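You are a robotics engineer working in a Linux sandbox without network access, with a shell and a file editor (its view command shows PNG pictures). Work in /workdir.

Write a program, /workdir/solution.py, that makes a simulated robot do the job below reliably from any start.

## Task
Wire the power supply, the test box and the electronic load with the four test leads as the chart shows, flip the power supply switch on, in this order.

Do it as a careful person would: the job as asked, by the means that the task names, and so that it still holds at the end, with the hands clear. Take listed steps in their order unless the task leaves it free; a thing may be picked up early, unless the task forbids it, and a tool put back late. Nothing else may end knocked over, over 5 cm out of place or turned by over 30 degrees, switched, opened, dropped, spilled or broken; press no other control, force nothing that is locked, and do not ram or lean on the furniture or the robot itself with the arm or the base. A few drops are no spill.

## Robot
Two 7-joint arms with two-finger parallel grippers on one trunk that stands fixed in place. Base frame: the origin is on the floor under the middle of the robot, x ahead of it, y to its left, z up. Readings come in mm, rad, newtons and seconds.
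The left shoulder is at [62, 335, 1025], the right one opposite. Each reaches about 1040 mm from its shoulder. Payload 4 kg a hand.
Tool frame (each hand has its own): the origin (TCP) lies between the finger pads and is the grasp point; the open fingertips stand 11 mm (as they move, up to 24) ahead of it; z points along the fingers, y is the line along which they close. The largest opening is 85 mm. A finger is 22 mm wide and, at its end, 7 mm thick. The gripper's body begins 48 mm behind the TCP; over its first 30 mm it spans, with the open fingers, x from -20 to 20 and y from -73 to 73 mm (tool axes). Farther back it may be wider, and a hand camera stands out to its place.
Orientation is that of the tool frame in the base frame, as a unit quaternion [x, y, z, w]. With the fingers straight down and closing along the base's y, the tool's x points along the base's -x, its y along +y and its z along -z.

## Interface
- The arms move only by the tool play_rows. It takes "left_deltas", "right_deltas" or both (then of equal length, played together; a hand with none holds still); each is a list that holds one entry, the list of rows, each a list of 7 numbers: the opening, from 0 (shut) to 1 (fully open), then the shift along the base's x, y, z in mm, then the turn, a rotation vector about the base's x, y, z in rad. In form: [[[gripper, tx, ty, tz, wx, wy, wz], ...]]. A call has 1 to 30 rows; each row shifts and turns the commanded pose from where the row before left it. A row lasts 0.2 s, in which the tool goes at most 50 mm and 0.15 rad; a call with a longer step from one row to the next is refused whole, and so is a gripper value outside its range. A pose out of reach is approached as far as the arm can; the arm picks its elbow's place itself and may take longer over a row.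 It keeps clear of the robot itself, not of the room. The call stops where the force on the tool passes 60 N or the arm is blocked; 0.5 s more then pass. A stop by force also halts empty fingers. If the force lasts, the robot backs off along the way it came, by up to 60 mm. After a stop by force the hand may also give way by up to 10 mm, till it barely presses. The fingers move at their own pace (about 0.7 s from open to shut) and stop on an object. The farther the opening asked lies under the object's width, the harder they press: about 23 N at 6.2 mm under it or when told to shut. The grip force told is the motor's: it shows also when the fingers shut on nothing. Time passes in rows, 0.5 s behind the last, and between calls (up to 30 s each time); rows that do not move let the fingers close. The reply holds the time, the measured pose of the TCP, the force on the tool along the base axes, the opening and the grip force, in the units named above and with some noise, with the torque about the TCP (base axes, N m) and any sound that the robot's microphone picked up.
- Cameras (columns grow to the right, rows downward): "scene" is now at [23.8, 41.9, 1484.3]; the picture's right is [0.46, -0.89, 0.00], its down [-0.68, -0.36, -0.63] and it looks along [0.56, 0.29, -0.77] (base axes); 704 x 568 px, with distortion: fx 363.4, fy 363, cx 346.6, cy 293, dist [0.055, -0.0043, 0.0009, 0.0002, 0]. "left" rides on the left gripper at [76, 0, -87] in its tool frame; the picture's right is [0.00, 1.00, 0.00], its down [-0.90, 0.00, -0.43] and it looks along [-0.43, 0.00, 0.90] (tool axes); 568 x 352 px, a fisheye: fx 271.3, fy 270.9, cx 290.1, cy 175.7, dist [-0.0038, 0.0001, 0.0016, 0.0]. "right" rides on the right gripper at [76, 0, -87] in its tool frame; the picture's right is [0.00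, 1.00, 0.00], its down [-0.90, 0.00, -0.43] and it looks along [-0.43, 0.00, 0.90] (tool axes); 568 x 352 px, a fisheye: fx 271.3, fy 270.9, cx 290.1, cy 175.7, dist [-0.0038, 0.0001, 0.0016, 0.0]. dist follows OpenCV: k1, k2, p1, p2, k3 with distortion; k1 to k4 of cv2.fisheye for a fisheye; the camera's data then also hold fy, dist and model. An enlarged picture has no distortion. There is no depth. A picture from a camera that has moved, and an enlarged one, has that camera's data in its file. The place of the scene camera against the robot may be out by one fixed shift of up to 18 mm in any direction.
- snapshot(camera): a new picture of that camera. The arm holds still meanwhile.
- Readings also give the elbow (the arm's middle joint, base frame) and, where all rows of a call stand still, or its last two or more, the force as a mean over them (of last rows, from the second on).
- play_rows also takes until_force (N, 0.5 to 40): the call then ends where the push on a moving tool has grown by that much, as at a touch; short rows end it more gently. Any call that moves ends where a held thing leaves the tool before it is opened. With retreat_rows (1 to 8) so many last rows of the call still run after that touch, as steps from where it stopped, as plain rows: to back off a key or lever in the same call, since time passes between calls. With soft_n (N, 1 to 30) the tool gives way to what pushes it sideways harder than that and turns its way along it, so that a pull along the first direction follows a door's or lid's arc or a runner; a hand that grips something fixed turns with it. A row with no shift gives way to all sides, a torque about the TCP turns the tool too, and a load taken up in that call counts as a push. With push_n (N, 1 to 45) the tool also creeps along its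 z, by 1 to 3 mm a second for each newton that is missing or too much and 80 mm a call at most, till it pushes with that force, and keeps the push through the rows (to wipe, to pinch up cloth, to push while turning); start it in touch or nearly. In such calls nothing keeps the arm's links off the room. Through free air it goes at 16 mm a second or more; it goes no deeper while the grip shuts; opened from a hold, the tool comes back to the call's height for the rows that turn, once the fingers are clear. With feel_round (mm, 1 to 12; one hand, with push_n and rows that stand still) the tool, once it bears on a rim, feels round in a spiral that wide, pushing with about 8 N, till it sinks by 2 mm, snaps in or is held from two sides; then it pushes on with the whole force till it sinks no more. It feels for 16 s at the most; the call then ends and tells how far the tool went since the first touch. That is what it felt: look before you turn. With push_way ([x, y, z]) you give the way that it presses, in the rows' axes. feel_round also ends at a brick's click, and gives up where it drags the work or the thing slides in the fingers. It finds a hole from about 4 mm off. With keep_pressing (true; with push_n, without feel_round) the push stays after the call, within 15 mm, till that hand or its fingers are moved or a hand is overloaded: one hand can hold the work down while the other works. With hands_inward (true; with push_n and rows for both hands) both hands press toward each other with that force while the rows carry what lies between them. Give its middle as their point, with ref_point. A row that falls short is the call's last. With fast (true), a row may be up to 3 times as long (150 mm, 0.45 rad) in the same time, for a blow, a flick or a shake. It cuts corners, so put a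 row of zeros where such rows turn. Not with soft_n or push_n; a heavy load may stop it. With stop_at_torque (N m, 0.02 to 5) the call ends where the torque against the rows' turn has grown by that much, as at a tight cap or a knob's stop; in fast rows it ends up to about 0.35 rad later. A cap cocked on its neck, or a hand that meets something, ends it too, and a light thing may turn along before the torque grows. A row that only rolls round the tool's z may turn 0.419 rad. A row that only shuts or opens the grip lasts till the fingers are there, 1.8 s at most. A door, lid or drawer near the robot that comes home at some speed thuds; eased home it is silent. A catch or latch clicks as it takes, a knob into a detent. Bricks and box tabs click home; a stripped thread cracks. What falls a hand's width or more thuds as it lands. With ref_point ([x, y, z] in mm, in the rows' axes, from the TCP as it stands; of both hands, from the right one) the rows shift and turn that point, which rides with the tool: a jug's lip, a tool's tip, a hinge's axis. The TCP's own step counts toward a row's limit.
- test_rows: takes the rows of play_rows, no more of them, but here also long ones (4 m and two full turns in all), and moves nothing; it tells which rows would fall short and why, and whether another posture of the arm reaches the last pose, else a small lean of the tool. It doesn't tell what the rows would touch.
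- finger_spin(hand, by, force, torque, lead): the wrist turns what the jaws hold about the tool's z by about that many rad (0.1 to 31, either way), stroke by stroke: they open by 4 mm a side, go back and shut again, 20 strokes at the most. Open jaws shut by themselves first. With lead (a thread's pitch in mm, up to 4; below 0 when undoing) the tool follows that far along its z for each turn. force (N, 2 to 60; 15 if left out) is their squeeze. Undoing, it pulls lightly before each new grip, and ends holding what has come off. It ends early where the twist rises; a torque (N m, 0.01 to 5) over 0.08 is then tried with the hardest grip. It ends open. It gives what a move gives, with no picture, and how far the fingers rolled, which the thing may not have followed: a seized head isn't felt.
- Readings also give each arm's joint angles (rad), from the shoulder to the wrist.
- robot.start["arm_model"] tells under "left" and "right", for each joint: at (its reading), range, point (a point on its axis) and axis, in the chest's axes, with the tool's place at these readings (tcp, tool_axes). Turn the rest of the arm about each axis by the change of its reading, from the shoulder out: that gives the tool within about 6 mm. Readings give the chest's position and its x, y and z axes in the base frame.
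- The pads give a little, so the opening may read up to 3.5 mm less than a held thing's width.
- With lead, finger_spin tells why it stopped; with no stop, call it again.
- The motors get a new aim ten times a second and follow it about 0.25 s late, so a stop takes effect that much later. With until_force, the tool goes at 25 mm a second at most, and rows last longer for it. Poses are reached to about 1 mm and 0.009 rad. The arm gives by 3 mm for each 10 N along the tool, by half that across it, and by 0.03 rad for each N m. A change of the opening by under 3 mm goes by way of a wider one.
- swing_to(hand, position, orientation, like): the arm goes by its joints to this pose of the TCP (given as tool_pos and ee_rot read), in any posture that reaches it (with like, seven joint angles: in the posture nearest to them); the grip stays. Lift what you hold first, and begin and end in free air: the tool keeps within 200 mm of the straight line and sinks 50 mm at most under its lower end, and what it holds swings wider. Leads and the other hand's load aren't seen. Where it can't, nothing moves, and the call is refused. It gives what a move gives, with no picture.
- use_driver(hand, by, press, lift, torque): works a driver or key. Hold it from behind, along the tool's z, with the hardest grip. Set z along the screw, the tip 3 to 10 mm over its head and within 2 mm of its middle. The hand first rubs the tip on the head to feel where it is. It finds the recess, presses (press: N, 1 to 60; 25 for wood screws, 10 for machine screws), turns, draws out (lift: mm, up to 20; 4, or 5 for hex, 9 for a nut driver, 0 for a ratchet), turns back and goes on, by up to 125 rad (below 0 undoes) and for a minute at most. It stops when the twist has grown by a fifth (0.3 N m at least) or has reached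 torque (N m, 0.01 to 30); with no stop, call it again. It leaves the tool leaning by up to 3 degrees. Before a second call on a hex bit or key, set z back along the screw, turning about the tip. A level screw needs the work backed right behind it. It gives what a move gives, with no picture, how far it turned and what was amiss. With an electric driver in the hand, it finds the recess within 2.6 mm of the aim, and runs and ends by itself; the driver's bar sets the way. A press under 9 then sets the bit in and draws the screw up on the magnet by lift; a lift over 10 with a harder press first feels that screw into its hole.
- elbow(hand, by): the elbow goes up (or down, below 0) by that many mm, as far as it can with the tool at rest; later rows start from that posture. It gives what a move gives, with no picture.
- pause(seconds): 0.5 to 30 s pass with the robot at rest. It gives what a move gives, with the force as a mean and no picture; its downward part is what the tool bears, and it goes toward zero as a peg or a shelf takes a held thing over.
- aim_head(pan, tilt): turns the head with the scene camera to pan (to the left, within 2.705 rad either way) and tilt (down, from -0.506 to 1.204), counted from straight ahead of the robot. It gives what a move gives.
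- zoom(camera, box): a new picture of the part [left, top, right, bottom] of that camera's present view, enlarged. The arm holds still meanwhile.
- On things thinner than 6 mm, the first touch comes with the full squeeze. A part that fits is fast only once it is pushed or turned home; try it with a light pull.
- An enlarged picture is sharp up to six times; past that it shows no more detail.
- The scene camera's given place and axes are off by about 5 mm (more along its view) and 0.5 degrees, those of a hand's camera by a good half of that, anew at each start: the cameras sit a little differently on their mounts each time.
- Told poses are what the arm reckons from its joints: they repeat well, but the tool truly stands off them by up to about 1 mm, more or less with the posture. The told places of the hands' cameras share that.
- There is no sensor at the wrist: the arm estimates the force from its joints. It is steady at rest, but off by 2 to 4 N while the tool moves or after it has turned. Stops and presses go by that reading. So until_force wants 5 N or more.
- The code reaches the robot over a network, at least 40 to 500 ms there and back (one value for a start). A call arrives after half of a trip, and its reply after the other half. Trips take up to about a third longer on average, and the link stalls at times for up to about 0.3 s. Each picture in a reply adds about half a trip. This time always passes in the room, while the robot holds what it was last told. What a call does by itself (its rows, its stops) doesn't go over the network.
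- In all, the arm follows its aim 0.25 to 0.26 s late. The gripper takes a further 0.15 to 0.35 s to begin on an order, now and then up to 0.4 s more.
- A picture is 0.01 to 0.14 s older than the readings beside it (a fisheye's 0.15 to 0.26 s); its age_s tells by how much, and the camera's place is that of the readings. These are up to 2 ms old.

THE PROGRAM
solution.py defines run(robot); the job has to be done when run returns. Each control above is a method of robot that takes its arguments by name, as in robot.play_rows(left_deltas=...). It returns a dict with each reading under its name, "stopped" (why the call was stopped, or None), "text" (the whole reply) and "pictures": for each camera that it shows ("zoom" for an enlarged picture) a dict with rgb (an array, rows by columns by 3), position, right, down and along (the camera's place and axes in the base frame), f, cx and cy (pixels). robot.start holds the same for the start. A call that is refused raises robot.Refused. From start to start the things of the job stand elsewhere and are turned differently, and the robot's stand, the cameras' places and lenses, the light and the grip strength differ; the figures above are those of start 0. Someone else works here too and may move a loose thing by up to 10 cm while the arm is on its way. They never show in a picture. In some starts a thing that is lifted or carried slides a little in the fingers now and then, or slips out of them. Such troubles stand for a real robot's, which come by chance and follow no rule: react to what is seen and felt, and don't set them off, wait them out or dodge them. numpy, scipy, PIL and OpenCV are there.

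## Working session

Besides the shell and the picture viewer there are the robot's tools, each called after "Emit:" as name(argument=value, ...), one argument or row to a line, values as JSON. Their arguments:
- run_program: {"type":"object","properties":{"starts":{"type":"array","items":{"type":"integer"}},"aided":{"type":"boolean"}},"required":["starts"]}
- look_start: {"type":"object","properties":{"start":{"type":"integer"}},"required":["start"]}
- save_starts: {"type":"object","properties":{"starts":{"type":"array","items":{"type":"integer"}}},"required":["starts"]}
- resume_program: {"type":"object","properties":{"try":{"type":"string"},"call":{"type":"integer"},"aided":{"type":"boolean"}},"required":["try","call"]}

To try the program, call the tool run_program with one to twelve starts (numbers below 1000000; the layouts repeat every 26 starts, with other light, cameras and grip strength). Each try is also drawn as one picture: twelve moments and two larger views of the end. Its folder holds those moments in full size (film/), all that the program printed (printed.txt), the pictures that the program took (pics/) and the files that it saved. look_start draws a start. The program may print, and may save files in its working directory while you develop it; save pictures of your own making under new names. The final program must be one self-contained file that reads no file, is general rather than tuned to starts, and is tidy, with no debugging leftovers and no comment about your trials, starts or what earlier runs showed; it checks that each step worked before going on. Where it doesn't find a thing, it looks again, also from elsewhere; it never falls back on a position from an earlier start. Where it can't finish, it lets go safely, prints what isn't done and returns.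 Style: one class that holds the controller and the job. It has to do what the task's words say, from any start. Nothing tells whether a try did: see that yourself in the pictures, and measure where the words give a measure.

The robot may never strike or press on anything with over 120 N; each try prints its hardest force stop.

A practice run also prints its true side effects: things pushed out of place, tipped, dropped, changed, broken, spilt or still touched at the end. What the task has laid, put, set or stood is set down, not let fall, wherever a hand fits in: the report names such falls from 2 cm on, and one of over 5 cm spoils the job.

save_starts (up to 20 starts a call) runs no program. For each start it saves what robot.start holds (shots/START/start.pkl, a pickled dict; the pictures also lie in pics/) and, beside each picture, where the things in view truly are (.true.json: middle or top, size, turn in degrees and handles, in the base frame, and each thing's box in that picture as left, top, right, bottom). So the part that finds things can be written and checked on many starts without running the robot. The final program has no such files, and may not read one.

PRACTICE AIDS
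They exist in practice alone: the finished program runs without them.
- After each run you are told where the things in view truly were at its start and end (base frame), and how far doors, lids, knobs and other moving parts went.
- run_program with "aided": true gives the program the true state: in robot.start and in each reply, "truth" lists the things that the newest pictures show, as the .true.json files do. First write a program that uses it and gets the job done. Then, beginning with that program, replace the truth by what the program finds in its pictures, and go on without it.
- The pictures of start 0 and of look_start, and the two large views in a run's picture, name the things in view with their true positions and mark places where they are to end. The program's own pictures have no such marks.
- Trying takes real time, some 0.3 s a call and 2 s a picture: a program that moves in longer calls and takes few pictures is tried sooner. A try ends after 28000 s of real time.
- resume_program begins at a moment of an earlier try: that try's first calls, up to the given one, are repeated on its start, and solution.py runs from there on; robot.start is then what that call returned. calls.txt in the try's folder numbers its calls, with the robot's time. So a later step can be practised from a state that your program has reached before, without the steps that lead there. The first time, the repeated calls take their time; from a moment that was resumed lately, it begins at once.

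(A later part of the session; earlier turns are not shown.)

```bash
cd /workdir && sed -n 330,660p src/p2_job.py
```

```text
        known = [p.front - 14 * p.way for colour in set(wanted) for p in self.last_seen.get(colour, [])]
        places = [np.mean(known, 0)] if known else []
        places += [home + level_axes(self.heading) @ [ahead, left, 0] for ahead, left in
                   ((0, 0), (0, -170), (0, 170), (-130, 0), (-130, -170), (-130, 170))]
        plugs = []
        for place in places:
            centre = self.on_table(place)
            self.face(centre, 360, self.heading, 0.0, slope=-0.26)
            for plug in self.see_plugs(centre, self.heading, 165, set(wanted)):
                if all(np.linalg.norm(plug.front - 14 * plug.way - p.front + 14 * p.way) > 10 for p in plugs):
                    plugs.append(plug)
            best = {colour: sorted((p for p in plugs if p.colour == colour), key=lambda p: -p.score)[:wanted.count(colour)]
                    for colour in wanted}
            self.last_seen.update(best)
            if sum(map(len, best.values())) == len(wanted):
                break
        return [plug for colour in set(wanted) for plug in self.last_seen.get(colour, [])]

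    def pick_up(self, plug):
        """Grips a lying plug by its barrel, after a close look at it, and lifts it; tells whether that worked."""
        self.openings[self.hand] = NARROW_OPENING
        above = plug.front - level_axes(plug.yaw) @ HOLD + 85 * UP
        try:
            self.move(above + 30 * UP, tool_axes(plug.yaw, TILT))
            self.move(above)
            seen = self.see_plugs(plug.front - 14 * plug.way, plug.yaw, 50, [plug.colour])
            seen = [p for p in seen if np.linalg.norm(p.front - plug.front) < 10 and p.free]
            if not seen:
                raise Failed(f"the {plug.colour} plug does not lie free where it was seen")
            place, axes = seen[0].front - level_axes(seen[0].yaw) @ HOLD, tool_axes(seen[0].yaw, TILT)
            self.move(place + 60 * UP, axes)
            if self.reach(place + 18 * UP, pace=5, until_force=8):
                self.reach(place, pace=4, until_force=8)
            if self.pose()[0][2] > place[2] + 3:
                raise Failed(f"something lies in the way of the {plug.colour} plug")
            self.put_back = place, axes
            self.grip(0.0)
            if abs(self.width() - 2 * PLUG_RADIUS) > 1.2:
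                raise Failed(f"the fingers did not get the {plug.colour} plug alone")
            self.move(place + (SOCKET_HEIGHT + 5) * UP, pace=15)
            return True
        except Failed as failure:
            print(f"Looking again: {failure}.")
            self.let_go()
            return False

    def cable_grip(self, plug):
        """The place on a plug's cable, and the heading, nearest to the plug at which the fingers find room."""
        middle, grips = self.heading + 0.15 * np.sign(wrap(plug.yaw - self.heading)), []
        for number in range(5, 30):
            spot, along = plug.cable[number], plug.cable[number - 3] - plug.cable[number + 3]
            yaw = middle + wrap(2 * (np.arctan2(along[1], along[0]) - middle)) / 2
            room = room_at(plug, spot + patch(-12, 12, 3, CABLE_OPENING / 2 + 7) @ level_axes(yaw)[:, :2].T).min()
            if self.fits(spot + (FINGER_CORNER[2] - PLUG_RADIUS) * UP, yaw, 0.0, 3):
                grips.append((min(room, 4) - 0.1 * number, spot, yaw))
        if not grips:
            raise Failed(f"the cable of the {plug.colour} plug cannot be reached")
        return max(grips, key=lambda grip: grip[0])[1:]

    def free_place(self, plug, spot, yaw, least):
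        """The shift, of at least so many mm, and the turn of a grip on a plug's cable that lay the plug free."""
        shifts = np.array([[x, y, 0.0] for x, y in itertools.product(range(-120, 121, 8), repeat=2)])
        shifts = shifts[np.linalg.norm(shifts, axis=1) > least]
        passing = room_at(plug, spot + np.linspace(0, 1, 20)[:, None] * shifts[:, None]).min(1)
        effort = np.linalg.norm(shifts, axis=1) / 60 + np.maximum(12 - passing, 0) / 4
        for socket in self.seated & set(self.wiring[plug.colour]):
            span = np.linalg.norm(spot + shifts - socket_point(self.panels, socket), axis=1)
            effort += np.maximum(span + np.linalg.norm(plug.front - spot) - 0.9 * CABLE_LENGTH, 0) / 10
        body = np.linspace(plug.front + PIN * plug.way, plug.front - (BARREL + BOOT) * plug.way, 8) - spot
        options = []
        for turn in np.linspace(-1.7, 1.7, 18) - wrap(yaw - self.heading):
            room = room_at(plug, spot + shifts[:, None] + body @ level_axes(turn).T).min(1)
            costs = effort + np.maximum(34 - room, 0) / 5 + 0.4 * abs(turn) + (wrap(plug.yaw - self.heading) + turn) ** 2
            options += [(cost, shift, turn) for cost, shift in zip(costs, shifts)]
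        options.sort(key=lambda option: option[0])
        for _, shift, turn in options[:1000]:
            front = spot + shift + level_axes(turn) @ (plug.front - spot)
            if self.fits(front - level_axes(plug.yaw + turn) @ HOLD, plug.yaw + turn, TILT, 12):
                return shift, turn
        return options[0][1:]

    def draw_out(self, plug, least):
        """Takes a plug that cannot be picked up where it lies to a free place, by its cable."""
        spot, yaw = self.cable_grip(plug)
        shift, turn = self.free_place(plug, spot, yaw, least)
        place = spot + (FINGER_CORNER[2] - PLUG_RADIUS + 0.3) * UP
        self.openings[self.hand] = CABLE_OPENING
        self.move(place + 110 * UP, tool_axes(yaw, 0.0))
        self.move(place + 60 * UP)
        if self.reach(place + 12 * UP, pace=5, until_force=8):
            self.reach(place, pace=3, until_force=6)
            self.grip(0.0)
            self.step(7 * UP)
            self.step(shift, turn * UP, pace=3, until_force=6)
            self.step(-6 * UP, pace=3, until_force=6)
        self.release(CABLE_OPENING)

    def release(self, opening=NARROW_OPENING - 1):
        """Opens the fingers a little and draws them off what they held."""
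        self.put_back = None
        self.grip(opening)
        self.step(-50 * self.pose()[1][:, 2], pace=15)

    def let_go(self):
        """Sets down whatever the fingers hold where it was taken from, and takes the hand off."""
        if self.put_back and self.width() > 2:
            place, axes = self.put_back
            position = self.pose()[0]
            if position[2] > place[2] + 10:
                ahead = level_axes(self.heading)[:, 0]
                self.step(ahead * min(0.0, (place - position) @ ahead), pace=5, until_force=15)
                self.reach(place + (SOCKET_HEIGHT + 5) * UP, axes, pace=25)
                self.reach(place + UP, pace=5, until_force=6)
        self.release()

    # Plugging in

    def approach(self, socket):
        """The heading into a socket and the hand's lean there."""
        return self.panels[SOCKETS[socket][0]].yaw, LEANS.get(socket, 0.0)

    def place_plug(self, held, front, socket, **options):
        """Brings a plug, held at that pose in the tool's axes, to a place, level and pointing into a socket."""
        yaw, lean = self.approach(socket)
        _, left, up = tool_axes(0, TILT, lean) @ held.way
        fix = Rotation.from_euler("zy", [-left, min(up, 0.12)]).as_matrix()
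        axes = level_axes(yaw) @ fix @ tool_axes(0, TILT, lean)
        self.move(front - axes @ held.front, axes, **options)
        if abs(self.width() - 2 * PLUG_RADIUS) > 1.5:
            raise Failed("the plug slipped out of the fingers")

    def see_held_plug(self):
        """A view of the held plug, and its pose in the tool's axes as seen there."""
        position, axes = self.pose()
        front = position + axes @ WELL_HELD.front
        view = self.look(front, 34)
        front, way, quality = fit_plug(view, front, axes @ tool_axes(0, TILT).T)
        return view, SimpleNamespace(front=(front - position) @ axes, way=way @ axes, quality=quality)

    def track(self, view, socket, share):
        """Shifts an instrument's place to where a view shows the rim of its socket; returns the socket's pixel."""
        panel, expected = self.panels[SOCKETS[socket][0]], socket_point(self.panels, socket)
        pixel = socket_pixel(view, expected, panel.yaw, share)
        if pixel is not None:
            panel.origin = panel.origin + on_plane(view, pixel, expected, UP) - expected
        return pixel

    def plug_in(self, socket):
        """Carries the held plug to a socket, finds the hole, pushes the plug home and lets go of it."""
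        yaw = self.approach(socket)[0]
        ahead, left, _ = level_axes(yaw).T
        target, plane = socket_point(self.panels, socket), UP
        position, axes = self.pose()
        offset = position + axes @ WELL_HELD.front - target
        if abs(offset @ left) > 12:
            self.move(position - ahead * max(0.0, offset @ ahead + 85), pace=25)
            self.place_plug(WELL_HELD, target - 85 * ahead + 12 * UP, socket, pace=25)
        for sideways, upward in ((0, 0), (0, 0), (0, 1.5), (0, -1.5), (1.5, 0), (-1.5, 0)):
            self.place_plug(WELL_HELD, target - STANDOFF * ahead, socket, pace=15)
            view, held = self.see_held_plug()
            slip, pitch = (tool_axes(0, TILT) @ held.front - HOLD)[0], (tool_axes(0, TILT) @ held.way)[2]
            if held.quality < 0.6 or not -6 < slip < 12 or not -0.33 < pitch < 0.2:
                raise Failed("the plug sits badly in the fingers")
            pixel = socket_pixel(view, target, yaw, 0.25)
            if pixel is not None:
                target = on_plane(view, pixel, target, plane)
            self.place_plug(held, target - (PIN + 4) * ahead + sideways * left + upward * UP, socket, pace=10)
            self.snapped = False
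            self.step(ahead * 19, pace=2, until_force=7)
            gap = self.gap(target, held.front, ahead)
            if gap > PIN - 5:
                target, plane = target - (gap - PIN) * ahead, ahead
            elif self.push_home(socket, target):
                return self.release()
            self.step(ahead * (self.gap(target, held.front, ahead) - PIN - 12), pace=8)
        raise Failed("the plug does not find its socket")

    def gap(self, target, point, ahead):
        """How far a point that rides with the tool is in front of a target."""
        position, axes = self.pose()
        return (target - position - axes @ point) @ ahead

    def push_home(self, socket, target):
        """Pushes a plug till it snaps in and bottoms, too lightly to shift the instrument; tells whether it snapped."""
        ahead = level_axes(self.approach(socket)[0])[:, 0]
        rest, aim = self.force(), self.pose()[0] @ ahead
        for push in [4.0] + [2.0] * 10:
            before, load = self.pose()[0] @ ahead, self.force() - rest
            self.step(push * ahead + RELIEF * (load - (load @ ahead) * ahead))
            aim += push
            lag = aim - self.pose()[0] @ ahead
            pressure = ((rest - self.force()) @ ahead + lag / GIVE) / 2
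            sliding = self.pose()[0] @ ahead - before > 0.7
            most = 8.0 if self.snapped else SAFE_PUSH[SOCKETS[socket][0]]
            if pressure > most + 2 * sliding or self.gap(target, FINGER_CORNER, ahead) < 0:
                break
        self.step(-GIVE * max(pressure, 0.0) * ahead)
        return self.snapped

    def see_socket(self, socket):
        """How far the plug in a socket stands out; None if there is no plug."""
        yaw = self.approach(socket)[0]
        for turn in (0.0, 0.25, -0.25):
            self.face(socket_point(self.panels, socket, out=20), 190, yaw + turn, TILT, slope=-0.06)
            view = self.look(socket_point(self.panels, socket, out=20), 36)
            self.track(view, socket, 0.3)
            gap, quality = plug_in_socket(view, socket_point(self.panels, socket), yaw)
            if quality > 0.5:
                return gap
            if self.track(view, socket, 0.8) is not None:
                break
        return None

    def confirm(self, socket):
        """Notes whether a socket has its plug; one that stands out is pulled and plugged in again."""
        yaw, lean = self.approach(socket)
        ahead, axes = level_axes(yaw)[:, 0], tool_axes(yaw, TILT, lean)
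        self.seated.discard(socket)
        for _ in range(3):
            gap = self.see_socket(socket)
            if gap is None:
                return
            if gap < 2.8:
                return self.seated.add(socket)
            target = socket_point(self.panels, socket)
            place = target - (gap + 2) * ahead - axes @ WELL_HELD.front
            self.openings[self.hand] = NARROW_OPENING - 1
            self.move(place - 45 * axes[:, 2], axes)
            if not self.reach(place, pace=5, until_force=8):
                raise Failed("a plug that stands out cannot be reached")
            self.put_back = self.on_table(target - 90 * ahead) - level_axes(yaw) @ HOLD, tool_axes(yaw, TILT)
            self.grip(0.0)
            self.step((gap - STANDOFF) * ahead, pace=3)
            self.plug_in(socket)
        raise Failed("a plug does not stay in its socket")

    def plug_next(self, empty):
        """Fills one of the empty sockets, if need be after drawing its plug out from among the leads."""
        balked = None
        for least in (20, 40, 60, 40, 80, 60, 20):
            moves = plan_moves(self.find_loose_plugs(empty), self.wiring, self.seated, self.panels)
            if not moves:
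                raise Failed(f"no loose {' or '.join(set(empty.values()))} plug is to be seen")
            plug, socket = moves[0]
            if not plug.free or balked and np.linalg.norm(balked.front - plug.front) < 10:
                self.draw_out(plug, least)
            elif self.pick_up(plug):
                self.plug_in(socket)
                self.last_seen[plug.colour] = [p for p in self.last_seen[plug.colour] if p is not plug]
                return self.confirm(socket)
            balked = plug if plug.free else None
            if self.in_doubt:
                return
        raise Failed(f"the {plug.colour} plug cannot be picked up")

    def wire(self, instrument):
        """Makes the leads join an instrument to the test box; tells whether they were found to do so already."""
        sockets = {socket: colour for colour, ends in self.wiring.items() for socket in ends
                   if any(SOCKETS[end][0] == instrument for end in ends)}
        self.take_over(instrument)
        if not self.seated & set(sockets):
            self.survey(instrument)
        failures = 0
        for attempt in range(20):
            try:
                if self.in_doubt or self.seated >= set(sockets):
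                    for socket in sorted(sockets):
                        self.confirm(socket)
                    self.in_doubt = False
                if self.seated >= set(sockets):
                    return attempt == 0
                self.plug_next({socket: colour for socket, colour in sockets.items() if socket not in self.seated})
            except Failed as failure:
                failures += 1
                if failures > 6:
                    raise
                print(f"Trying again: {failure}.")
                self.let_go()
                self.in_doubt = True
        raise Failed(f"the leads of the {instrument} do not stay in")

    # Switching on

    def display_lit(self):
        """Whether the supply's display shows digits that outshine the panel above them."""
        panel = self.panels["supply"]
        self.face(panel_point(panel, 0, up=30), 200, panel.yaw, 1.3 * TILT)
        view = self.look(panel_point(panel, 0, up=40), 45)
        digits, ground = (pick(view.rgb, project(view, [[panel_point(panel, along, up=up) for along in range(-28, 29)]
                                                        for up in ups]))[..., 1] for ups in (range(37, 47), (57, 58)))
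        return np.percentile(digits, 90) > 0.8 * np.median(ground)

    def switch_on(self):
        """Presses the "I" half of the supply's rocker with the shut fingers till the display lights up."""
        self.take_over("supply")
        panel = self.panels["supply"]
        ahead, axes = level_axes(panel.yaw)[:, 0], tool_axes(panel.yaw, 1.3 * TILT)
        self.openings[self.hand] = 0.0
        for travel, most in ((24, 8), (25.5, 11), (27, 14)):
            self.rise(130)
            start = panel_point(panel, ROCKER + 7, out=25) - axes @ FINGER_CORNER
            self.move(start - 90 * axes[:, 2], axes)
            self.move(start, pace=15)
            self.step(travel * ahead, pace=2, until_force=most)
            self.reach(start, pace=12)
            if self.display_lit():
                return
        raise Failed("the supply does not come on")

    def run(self):
        """Wires both sides, goes over them till one is found whole after the other, and switches on."""
        try:
            for self.hand in SIDE:
                self.park()
            self.find_bench()
            if not any(self.wire(instrument) for instrument in ("supply", "load") * 3):
                raise Failed("the leads do not stay in")
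            self.switch_on()
        except (Failed, self.robot.Refused) as failure:
            empty = [f"{name} {label}" for socket, (name, _, _, label) in enumerate(SOCKETS)
                     if socket not in self.seated and any(socket in ends for ends in self.wiring.values())]
            print(f"Not done: {failure}. The supply is not switched on.",
                  f"Sockets without their plug: {', '.join(empty) or 'none'}." if self.wiring else "Nothing is wired.")
            self.let_go()
        self.park()


def run(robot):
    WiringJob(robot).run()
```

```bash
cd /workdir && cat src/dev.py tmp/brief.py tmp/ed.py; ls runs | tail -3
```

```text
# ---- practice only ----
import pickle, time, traceback
np.set_printoptions(precision=1, suppress=True, linewidth=200)
MODE = "full"
RESUME = []
LOG = open("log.txt", "w")
def log(*a):
    print(*a, file=LOG, flush=True)
class Proxy:
    def __init__(s, robot):
        s.r = robot; s.start = robot.start; s.Refused = robot.Refused; s.n = 0; s.truth = robot.start.get("truth", []); s.t = 0; s.all = {}; s.hist = [(0, s.truth)]
    def __getattr__(s, name):
        def call(**k):
            rep = getattr(s.r, name)(**k); s.n += 1
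            if rep.get("truth") is not None and name in ("zoom", "snapshot"):
                s.truth = rep["truth"]; s.hist.append((s.n, s.truth))
                for t in s.truth:
                    o = s.all.get(t["name"])
                    if o and "screw" not in t["name"] and "plug" not in t["name"] and "lead" not in t["name"] and np.linalg.norm(np.subtract(o["centre"], t["centre"])) > 1.5: log("   !!MOVED #%d" % s.n, t["name"], o["centre"], t["centre"])
                    s.all[t["name"]] = t
            s.t = rep.get("time", s.t)
            extra = [l for l in rep["text"].splitlines() if l.startswith("heard")]
            why = str(rep.get("stopped")).replace("the force on the tool changed by as much as was asked", "touch").split("; the commanded")[0]
            if rep.get("stopped") or extra: log("   #%d" % s.n, why if rep.get("stopped") else "", *extra)
            if name == "play_rows":
                for l in rep["text"].splitlines():
                    if "short" in l: log("   #%d SHORT" % s.n, l[:260], np.array(rep["left_joint angles"]), np.array(rep["right_joint angles"]))
            return rep
        return call
def true_plugs(P, colour=None):
    out = []
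    for t in P.truth:
        if t["name"].endswith(" plug") and (colour is None or t["name"].startswith(colour)):
            a = np.radians(t["yaw"] + 90); out.append((np.array(t["centre"]) + 11 * np.array([np.cos(a), np.sin(a), 0]), a, t))
    return out
_calibrate, _sight, _spix = calibrate, sight_sockets, socket_pixel
def calibrate(s, p, h, d):
    r = _calibrate(s, p, h, d); log("calib n", len(s), "z %.1f" % r[0]["box"].origin[2], "mount", r[1][:3], np.degrees(r[1][3:]).round(2), "misfit %.2f" % r[2]); return r
def sight_sockets(v, p):
    r = _sight(v, p); log("  sighted", list(r)); return r
_plan = plan_moves
def plan_moves(*a):
    r = _plan(*a); log("      plan", [s for p, s in r]); return r
class Dev(WiringJob):
    def tag(s): return "[#%d t%.0f %s]" % (s.robot.n, s.robot.t, s.hand[0])
    def show_panels(s):
        for n, name, first, deep in (("supply", "power supply", 14, 70), ("box", "test box", 85, 75), ("load", "electronic load", 26, 70)):
            t = s.robot.all.get(name); p = s.panels[n]; e = ""
            if t:
                a = np.radians(t["yaw"] + 90); o = np.array([*t["centre"][:2], 782]) + level_axes(a) @ [-deep, first, 0]
                e = ("err", (p.origin - o) @ level_axes(a), round(np.degrees(wrap(p.yaw - a)), 1))
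            log("   ", n, p.origin, round(np.degrees(p.yaw), 1), *e)
    def find_bench(s):
        super().find_bench(); log(s.tag(), "bench", s.wiring); s.show_panels()
    def find_box(s):
        super().find_box(); log(s.tag(), "box"); s.show_panels()
    def flip_wrist(s):
        super().flip_wrist(); log(s.tag(), "flipped", np.array(s.now[s.hand + "_joint angles"]))
    def survey(s, i):
        super().survey(i); log(s.tag(), "survey", i); s.show_panels()
    def see_plugs(s, centre, yaw, half, colours):
        r = super().see_plugs(centre, yaw, half, colours)
        pickle.dump(dict(centre=centre, yaw=yaw, half=half, colours=colours, mount=s.mounts[s.hand], panels=s.panels, seated=set(s.seated), truth=s.robot.truth, hand=s.hand), open("see_%03d.pkl" % s.robot.n, "wb"))
        log(s.tag(), "see", centre, half)
        for p in r:
            T = true_plugs(s.robot, p.colour); e = ""
            if T:
                f, a, t = min(T, key=lambda x: np.linalg.norm(x[0] - p.front)); e = ("err", (p.front - f) @ level_axes(a), round(np.degrees(wrap(p.yaw - a))), "tilt", t["tilt"])
            log("     ", p.colour, "%.2f" % p.score, p.front[:2], round(np.degrees(p.yaw)), {c: round(x) for c, x in p.clutter.items() if x > 0.5}, "AWK" * p.awkward, "" if p.free else "HEMMED", p.under or "", *e)
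        return r
    def pick_up(s, plug, *a, **k):
        s.picks += 1
        if s.picks > 20: raise RuntimeError("enough")
        log(s.tag(), "PICK", plug.colour, plug.front[:2]); return super().pick_up(plug, *a, **k)
    def grip(s, o):
        super().grip(o); log(s.tag(), "grip", o, "->", s.width(), s.now[s.hand + "_grasp_force"], s.pose()[0], s.force())
    def see_held_plug(s):
        v, h = super().see_held_plug(); s.held = h; pos, ax = s.pose(); f = pos + ax @ h.front; e = ""
        pickle.dump(dict(mount=s.mounts[s.hand], pos=pos, axes=ax, panels=s.panels, truth=s.robot.truth, socket=s.cur), open("held_%03d.pkl" % s.robot.n, "wb"))
        T = true_plugs(s.robot)
        if T:
            tf, a, t = min(T, key=lambda x: np.linalg.norm(x[0] - f)); e = ("err", (f - tf) @ level_axes(a), "tilt", t["tilt"])
        w = tool_axes(0, TILT) @ h.way
        log(s.tag(), "held slip", tool_axes(0, TILT) @ h.front - HOLD, "yaw,pitch", np.degrees(w[1:]), "q %.2f" % h.quality, *e)
        return v, h
    cur = None; picks = 0
    def plug_in(s, socket):
        global socket_pixel
        def sp(v, m, y, sh):
            r = _spix(v, m, y, sh); log("      socket", None if r is None else (on_plane(v, r, m, level_axes(y)[:, 0]) - m) @ level_axes(y)); return r
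        s.cur = socket; log(s.tag(), "PLUG_IN", socket); socket_pixel = sp
        try: super().plug_in(socket)
        finally: socket_pixel = _spix
    def push_home(s, socket, target):
        ahead = level_axes(s.approach(socket)[0])[:, 0]; held = getattr(s, "held", WELL_HELD); s.ax = level_axes(s.approach(socket)[0]); s.f0 = s.force()
        s.watch = (target, held, ahead); s.seq = ["%.1f/%.0f" % (s.gap(target, held.front, ahead), -s.force() @ ahead)]; r = None; s.side = []
        global RELIEF
        RELIEF = 0.2 * ((socket + int(s.panels["box"].origin[1] // 10)) % 2)
        try:
            r = super().push_home(socket, target)
            return r
        finally: s.watch = None; log(s.tag(), "push", r, *s.seq); log("      side R%.1f" % RELIEF, *s.side)
    def draw_out(s, plug, least):
        log(s.tag(), "DRAW", plug.colour, plug.front[:2]); return super().draw_out(plug, least)
    def free_place(s, plug, spot, yaw, least):
        r = super().free_place(plug, spot, yaw, least); log("      grip at %.0f" % np.linalg.norm(spot - plug.front), "yaw %.0f" % np.degrees(wrap(yaw - s.heading)), "shift", r[0] @ level_axes(s.heading), "turn %.0f" % np.degrees(r[1])); return r
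    forced = ()
    def track(s, view, socket, share):
        o = socket_point(s.panels, socket); r = super().track(view, socket, share); log("      track", share, None if r is None else socket_point(s.panels, socket) - o); return r
    def see_socket(s, socket):
        global plug_in_socket
        keep = plug_in_socket
        def f(v, p, y):
            r = keep(v, p, y); e = ""
            pickle.dump(dict(mount=s.mounts[s.hand], point=p, yaw=y, truth=s.robot.truth, socket=socket), open("sock_%03d.pkl" % s.robot.n, "wb"))
            T = true_plugs(s.robot)
            if T:
                tf, a, t = min(T, key=lambda x: np.linalg.norm(x[0] - p)); e = ("true", (p - tf) @ level_axes(y), t["tilt"])
            log(s.tag(), "SOCKET", socket, "gap %.1f q %.2f" % r, *e); return r
        plug_in_socket = f
        try: return super().see_socket(socket)
        finally: plug_in_socket = keep
    watch = None
    def step(s, *a, **k):
        r = super().step(*a, **k)
        if s.watch:
            target, held, ahead = s.watch; s.seq.append("%.1f/%.0f%s" % (s.gap(target, held.front, ahead), -s.force() @ ahead, "*" * s.snapped)); s.side.append("%.0f,%.0f" % tuple(((s.force() - s.f0) @ s.ax)[1:]))
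        elif "until_force" in k and not r: log("      guarded", s.pose()[0], s.force())
        return r
    def wire(s, instrument):
        if MODE == "switch":
            s.take_over(instrument); s.survey(instrument); return True
        log(s.tag(), "WIRE", instrument); return super().wire(instrument)
    def switch_on(s):
        log(s.tag(), "SWITCH")
        try: super().switch_on()
        finally: log(s.tag(), "switch", s.robot.all.get("power supply switch", {}).get("now"))
_print = print
def print(*a, **k):
    _print(*a, **k)
    if "file" not in k: _print(*a, file=LOG, flush=True)
def resumed(robot):
    import glob
    best = None
    for name in RESUME:
        r, n = name.split(":"); r = "/workdir/runs/" + r.replace("_", "_start")
        t = [l.split() for l in open(r + "/calls.txt") if l.split()[0] == n][0]
        d = pickle.load(open(r + "/see_%03d.pkl" % int(n), "rb"))
        miss = min(np.linalg.norm(np.array(robot.start[h + "_tool_pos"])[:2] - d["centre"][:2]) for h in SIDE)
        tt = [float(x) for x in t[1:] if x.replace(".", "").isdigit()][0]
        if best is None or abs(tt - robot.start["time"]) < best[0]: best = (abs(tt - robot.start["time"]), d, int(n))
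    d = best[1]; P = Proxy(robot); st = dict(robot.start)
    st["pictures"] = {c: robot.snapshot(camera=c)["pictures"][c] for c in ("scene", "left", "right")}
    if "arm_model" not in st: st["arm_model"] = pickle.load(open("/workdir/shots/0/start.pkl", "rb"))["arm_model"]
    P.start = st; P.n = best[2] + 3; job = Dev(P); job.hand = d.get("hand", "left"); job.panels = job.surveys[job.hand] = d["panels"]; job.mounts[job.hand] = d["mount"]
    job.seated = set(d["seated"]); job.heading = d["panels"]["box"].yaw
    job.wiring = {'red': [0, 2], 'black': [1, 3], 'yellow': [6, 9], 'blue': [7, 8]}; job.survey = lambda i: None
    return P, job, "supply" if set(d["colours"]) & {"red", "black"} else "load"
def run(robot):
    t = time.time()
    if RESUME: P, job, side = resumed(robot)
    else: P = Proxy(robot); job = Dev(P)
    try:
        if RESUME: job.wire(side); job.park()
        else: job.run()
    except Exception: traceback.print_exc(file=LOG); LOG.flush(); print("CRASH", traceback.format_exc()[-150:])
    finally: pickle.dump(P.hist, open("hist.pkl", "wb"))
    print("end", job.tag(), sorted(job.seated), "real %.0f" % (time.time() - t))
import sys,glob,re
for a in sys.argv[1:]:
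  for r in sorted(glob.glob('/workdir/runs/'+(a.replace('_','_start') if '_' in a else a+'_*'))):
    print('==',r.split('/')[-1]); L=open(r+'/log.txt').read().splitlines(); sock=None
    for l in L:
        show=False
        if 'PLUG_IN' in l: sock=l.split()[-1]
        if any(k in l for k in ('MOVED','Trying','Looking','SHORT','Not done','Traceback','Error','pop','thud','blocked','DRAW','grip at','60 N')): show=True
        if ' push ' in l:
            f=[float(x.strip('*').split('/')[1]) for x in l.split('push')[1].split()[1:]]
            show = '*' not in l or max(f)>15.5 or 'True' not in l
        if 'SOCKET' in l:
            m=re.search(r'gap (\S+) q (\S+)',l); show=float(m[1])>2.2 or float(m[2])<0.58
        if 'held slip' in l:
            n=[float(x) for x in re.findall(r'-?\d+\.\d*',l.split('slip')[1])]
            show=abs(n[0])>3 or abs(n[1])>2 or abs(n[2])>2.5 or abs(n[3])>2.5 or abs(n[4])>4 or n[5]<0.65
        if show: print('  s%s'%sock,l.strip()[:170])
def sub(f, a, b):
    s = open(f).read(); assert s.count(a) == 1, (f, a[:60], s.count(a)); open(f, 'w').write(s.replace(a, b))
def between(f, a, b, new):
    s = open(f).read(); i = s.index(a); j = s.index(b, i); open(f, 'w').write(s[:i] + new + s[j:])
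p0, p1, p2, dev = ['/workdir/src/' + n for n in ('p0_head.py', 'p1_plug.py', 'p2_job.py', 'dev.py')]
019_start124
019_start126
019_start130
```

```bash
cd /workdir && cat tmp/plan.py tmp/t.py; cat tmp/seq.py; python3 tmp/plan.py 2>&1 | tail -40
```

```text
exec(open('/workdir/tmp/t.py').read().replace("exec(compile(src","src=src.replace('    return [(loose[socket], socket) for socket in min(itertools.permutations(loose), key=cost)]','    o=min(itertools.permutations(loose), key=cost); return o,[round(float(risk(s,o[:i])),2) for i,s in enumerate(o)]')\nexec(compile(src"))
W={'red': [0, 2], 'black': [1, 3], 'yellow': [6, 9], 'blue': [7, 8]}
done=set()
for r in sorted(glob.glob('/workdir/runs/01[9]_*')):
    for f in sorted(glob.glob(r+'/see_*.pkl')):
        d=pickle.load(open(f,'rb')); key=(int(r.split('start')[1])%26,tuple(sorted(d['colours'])))
        if d['half']<100 or len(key[1])<2 or key in done or any(set(W[c])&d['seated'] for c in key[1]): continue
        try: v=ld(picof(r,int(f[-7:-4])),d['mount'])
        except Exception: continue
        job=WiringJob.__new__(WiringJob); job.panels=d['panels']; job.seated=d['seated']; job.heading=d['panels']['box'].yaw; job.look=lambda *a:v
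        P=job.see_plugs(d['centre'],d['yaw'],165,d['colours'])
        if len(P)==4:
            done.add(key); t0=time.time(); print(key[0],*plan_moves(P,W,d['seated'],d['panels']),'%.1fs'%(time.time()-t0))
import sys, glob, json, pickle, time, os
import numpy as np, cv2
from types import SimpleNamespace
np.set_printoptions(precision=2, suppress=True, linewidth=170)
src = ''.join(open(f).read() for f in sorted(glob.glob('/workdir/src/p*.py')))
exec(compile(src, 'core', 'exec'))
def mkview(p, mount=np.zeros(6)):
    u, _, vt = np.linalg.svd(np.array([p['right'], p['down'], p['along']], float).T); R = u @ vt
    return SimpleNamespace(rgb=np.asarray(p['rgb'], np.float32), place=np.array(p['position'], float) + R @ mount[:3], axes=R @ Rotation.from_rotvec(mount[3:]).as_matrix(),
        focal=np.array([p['f'], p.get('fy', p['f'])]), centre=np.array([p['cx'], p['cy']]), model=p.get('model'), dist=np.array(p.get('dist', []), float))
def ld(f, mount=np.zeros(6)):
    if f.endswith('.pkl'): return mkview(list(pickle.load(open(f, 'rb'))['pictures'].values())[0], mount)
    p = json.load(open(f[:-4] + '.json')); p['rgb'] = cv2.imread(f[:-4] + '.png')[..., ::-1].copy(); return mkview(p, mount)
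def save(f, rgb): cv2.imwrite(f, np.ascontiguousarray(np.nan_to_num(rgb)[..., ::-1]).clip(0, 255).astype(np.uint8))
def grid(ims, cols):
    h = max(i.shape[0] for i in ims); w = max(i.shape[1] for i in ims)
    ims = [cv2.copyMakeBorder(np.nan_to_num(i).astype(np.float32), 0, h - i.shape[0], 0, w - i.shape[1], 0) for i in ims]
    while len(ims) % cols: ims.append(np.zeros_like(ims[0]))
    return np.vstack([np.hstack(ims[i:i + cols]) for i in range(0, len(ims), cols)])
def picof(run, n):
    calls=[int(l.split()[0]) for l in open(run+'/calls.txt') if l.split()[-1] in ('zoom','snapshot')]
    files=sorted(f for f in glob.glob(run+'/pics/*.png') if not os.path.basename(f).startswith('000_'))
    return files[len(files)-len(calls)+calls.index(n)]
def ground_map(view, centre, yaw, half, step):
    ahead, left = np.meshgrid(*(np.arange(-h, h + step / 2, step) for h in half), indexing="ij")
    points = centre + np.stack([ahead, left, 0 * ahead], -1) @ level_axes(yaw).T
    return points, project(view, points)
exec(open('/workdir/tmp/t.py').read())
# overview ground maps: seq.py size run[:first:last] ...
size=int(sys.argv[1]); cols=int(sys.argv[2]); ims=[]
for a in sys.argv[3:]:
    p=a.split(':'); r=glob.glob('/workdir/runs/'+p[0].replace('_','_start'))[0]; row=[]
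    for f in sorted(glob.glob(r+'/see_*.pkl')):
        d=pickle.load(open(f,'rb')); n=int(f[-7:-4])
        if d['half']<100: continue
        v=ld(picof(r,n),d['mount']); side='supply' if 'red' in d['colours'] or 'black' in d['colours'] else 'load'
        c=(socket_point(d['panels'],1 if side=='supply' else 7,out=130)+socket_point(d['panels'],2 if side=='supply' else 8,out=130))/2; c[2]=d['centre'][2]
        pts,px=ground_map(v,c,d['yaw'],(160,160),320/size); im=np.nan_to_num(pick(cv2.GaussianBlur(v.rgb,(0,0),.8),px))[::-1,::-1].copy()
        im*=110/np.median(im[im>0]); cv2.putText(im,'%s #%d'%(p[0],n),(4,size-6),0,0.5,(255,255,255),1); row.append(im)
    ims+=row[int(p[1]):int(p[2])] if len(p)>1 else row
save('/workdir/tmp/a.png',grid(ims,cols))
1 (2, 3, 1, 0) [0.0, 0.06, 0.04, 0.02] 0.1s
1 (9, 6, 8, 7) [0.06, 0.03, 0.01, 0.45] 0.1s
2 (0, 2, 3, 1) [0.03, 0.07, 0.09, 0.78] 0.1s
2 (7, 6, 8, 9) [0.05, 0.0, 0.11, 0.12] 0.1s
4 (1, 0, 2, 3) [0.02, 0.01, 0.05, 0.12] 0.1s
4 (9, 6, 8, 7) [0.0, 0.04, 0.65, 1.09] 0.1s
6 (2, 3, 1, 0) [0.03, 0.01, 0.07, 0.78] 0.1s
6 (9, 8, 7, 6) [0.02, 0.03, 0.02, 0.06] 0.1s
7 (2, 1, 3, 0) [0.01, 0.01, 0.05, 0.5] 0.1s
7 (7, 6, 9, 8) [0.02, 0.14, 0.03, 0.65] 0.1s
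10 (2, 3, 1, 0) [0.01, 0.03, 0.09, 0.03] 0.1s
10 (9, 7, 6, 8) [0.0, 0.01, 0.01, 0.06] 0.1s
11 (3, 0, 2, 1) [0.0, 0.36, 0.38, 0.08] 0.1s
11 (7, 6, 9, 8) [0.0, 0.06, 0.05, 0.54] 0.1s
12 (1, 0, 2, 3) [0.02, 0.01, 0.05, 0.67] 0.1s
12 (7, 6, 8, 9) [0.04, 0.02, 0.13, 0.12] 0.1s
13 (2, 3, 1, 0) [0.01, 0.02, 0.08, 0.03] 0.1s
13 (9, 6, 7, 8) [0.06, 0.08, 0.05, 1.19] 0.1s
20 (2, 3, 0, 1) [0.04, 0.71, 0.02, 0.09] 0.1s
20 (6, 9, 8, 7) [0.05, 0.07, 0.57, 0.19] 0.1s
22 (1, 0, 2, 3) [0.06, 0.01, 0.07, 0.25] 0.1s
22 (9, 8, 6, 7) [0.02, 0.06, 0.04, 0.32] 0.1s
0 (2, 3, 1, 0) [0.0, 0.04, 0.07, 0.81] 0.1s
```

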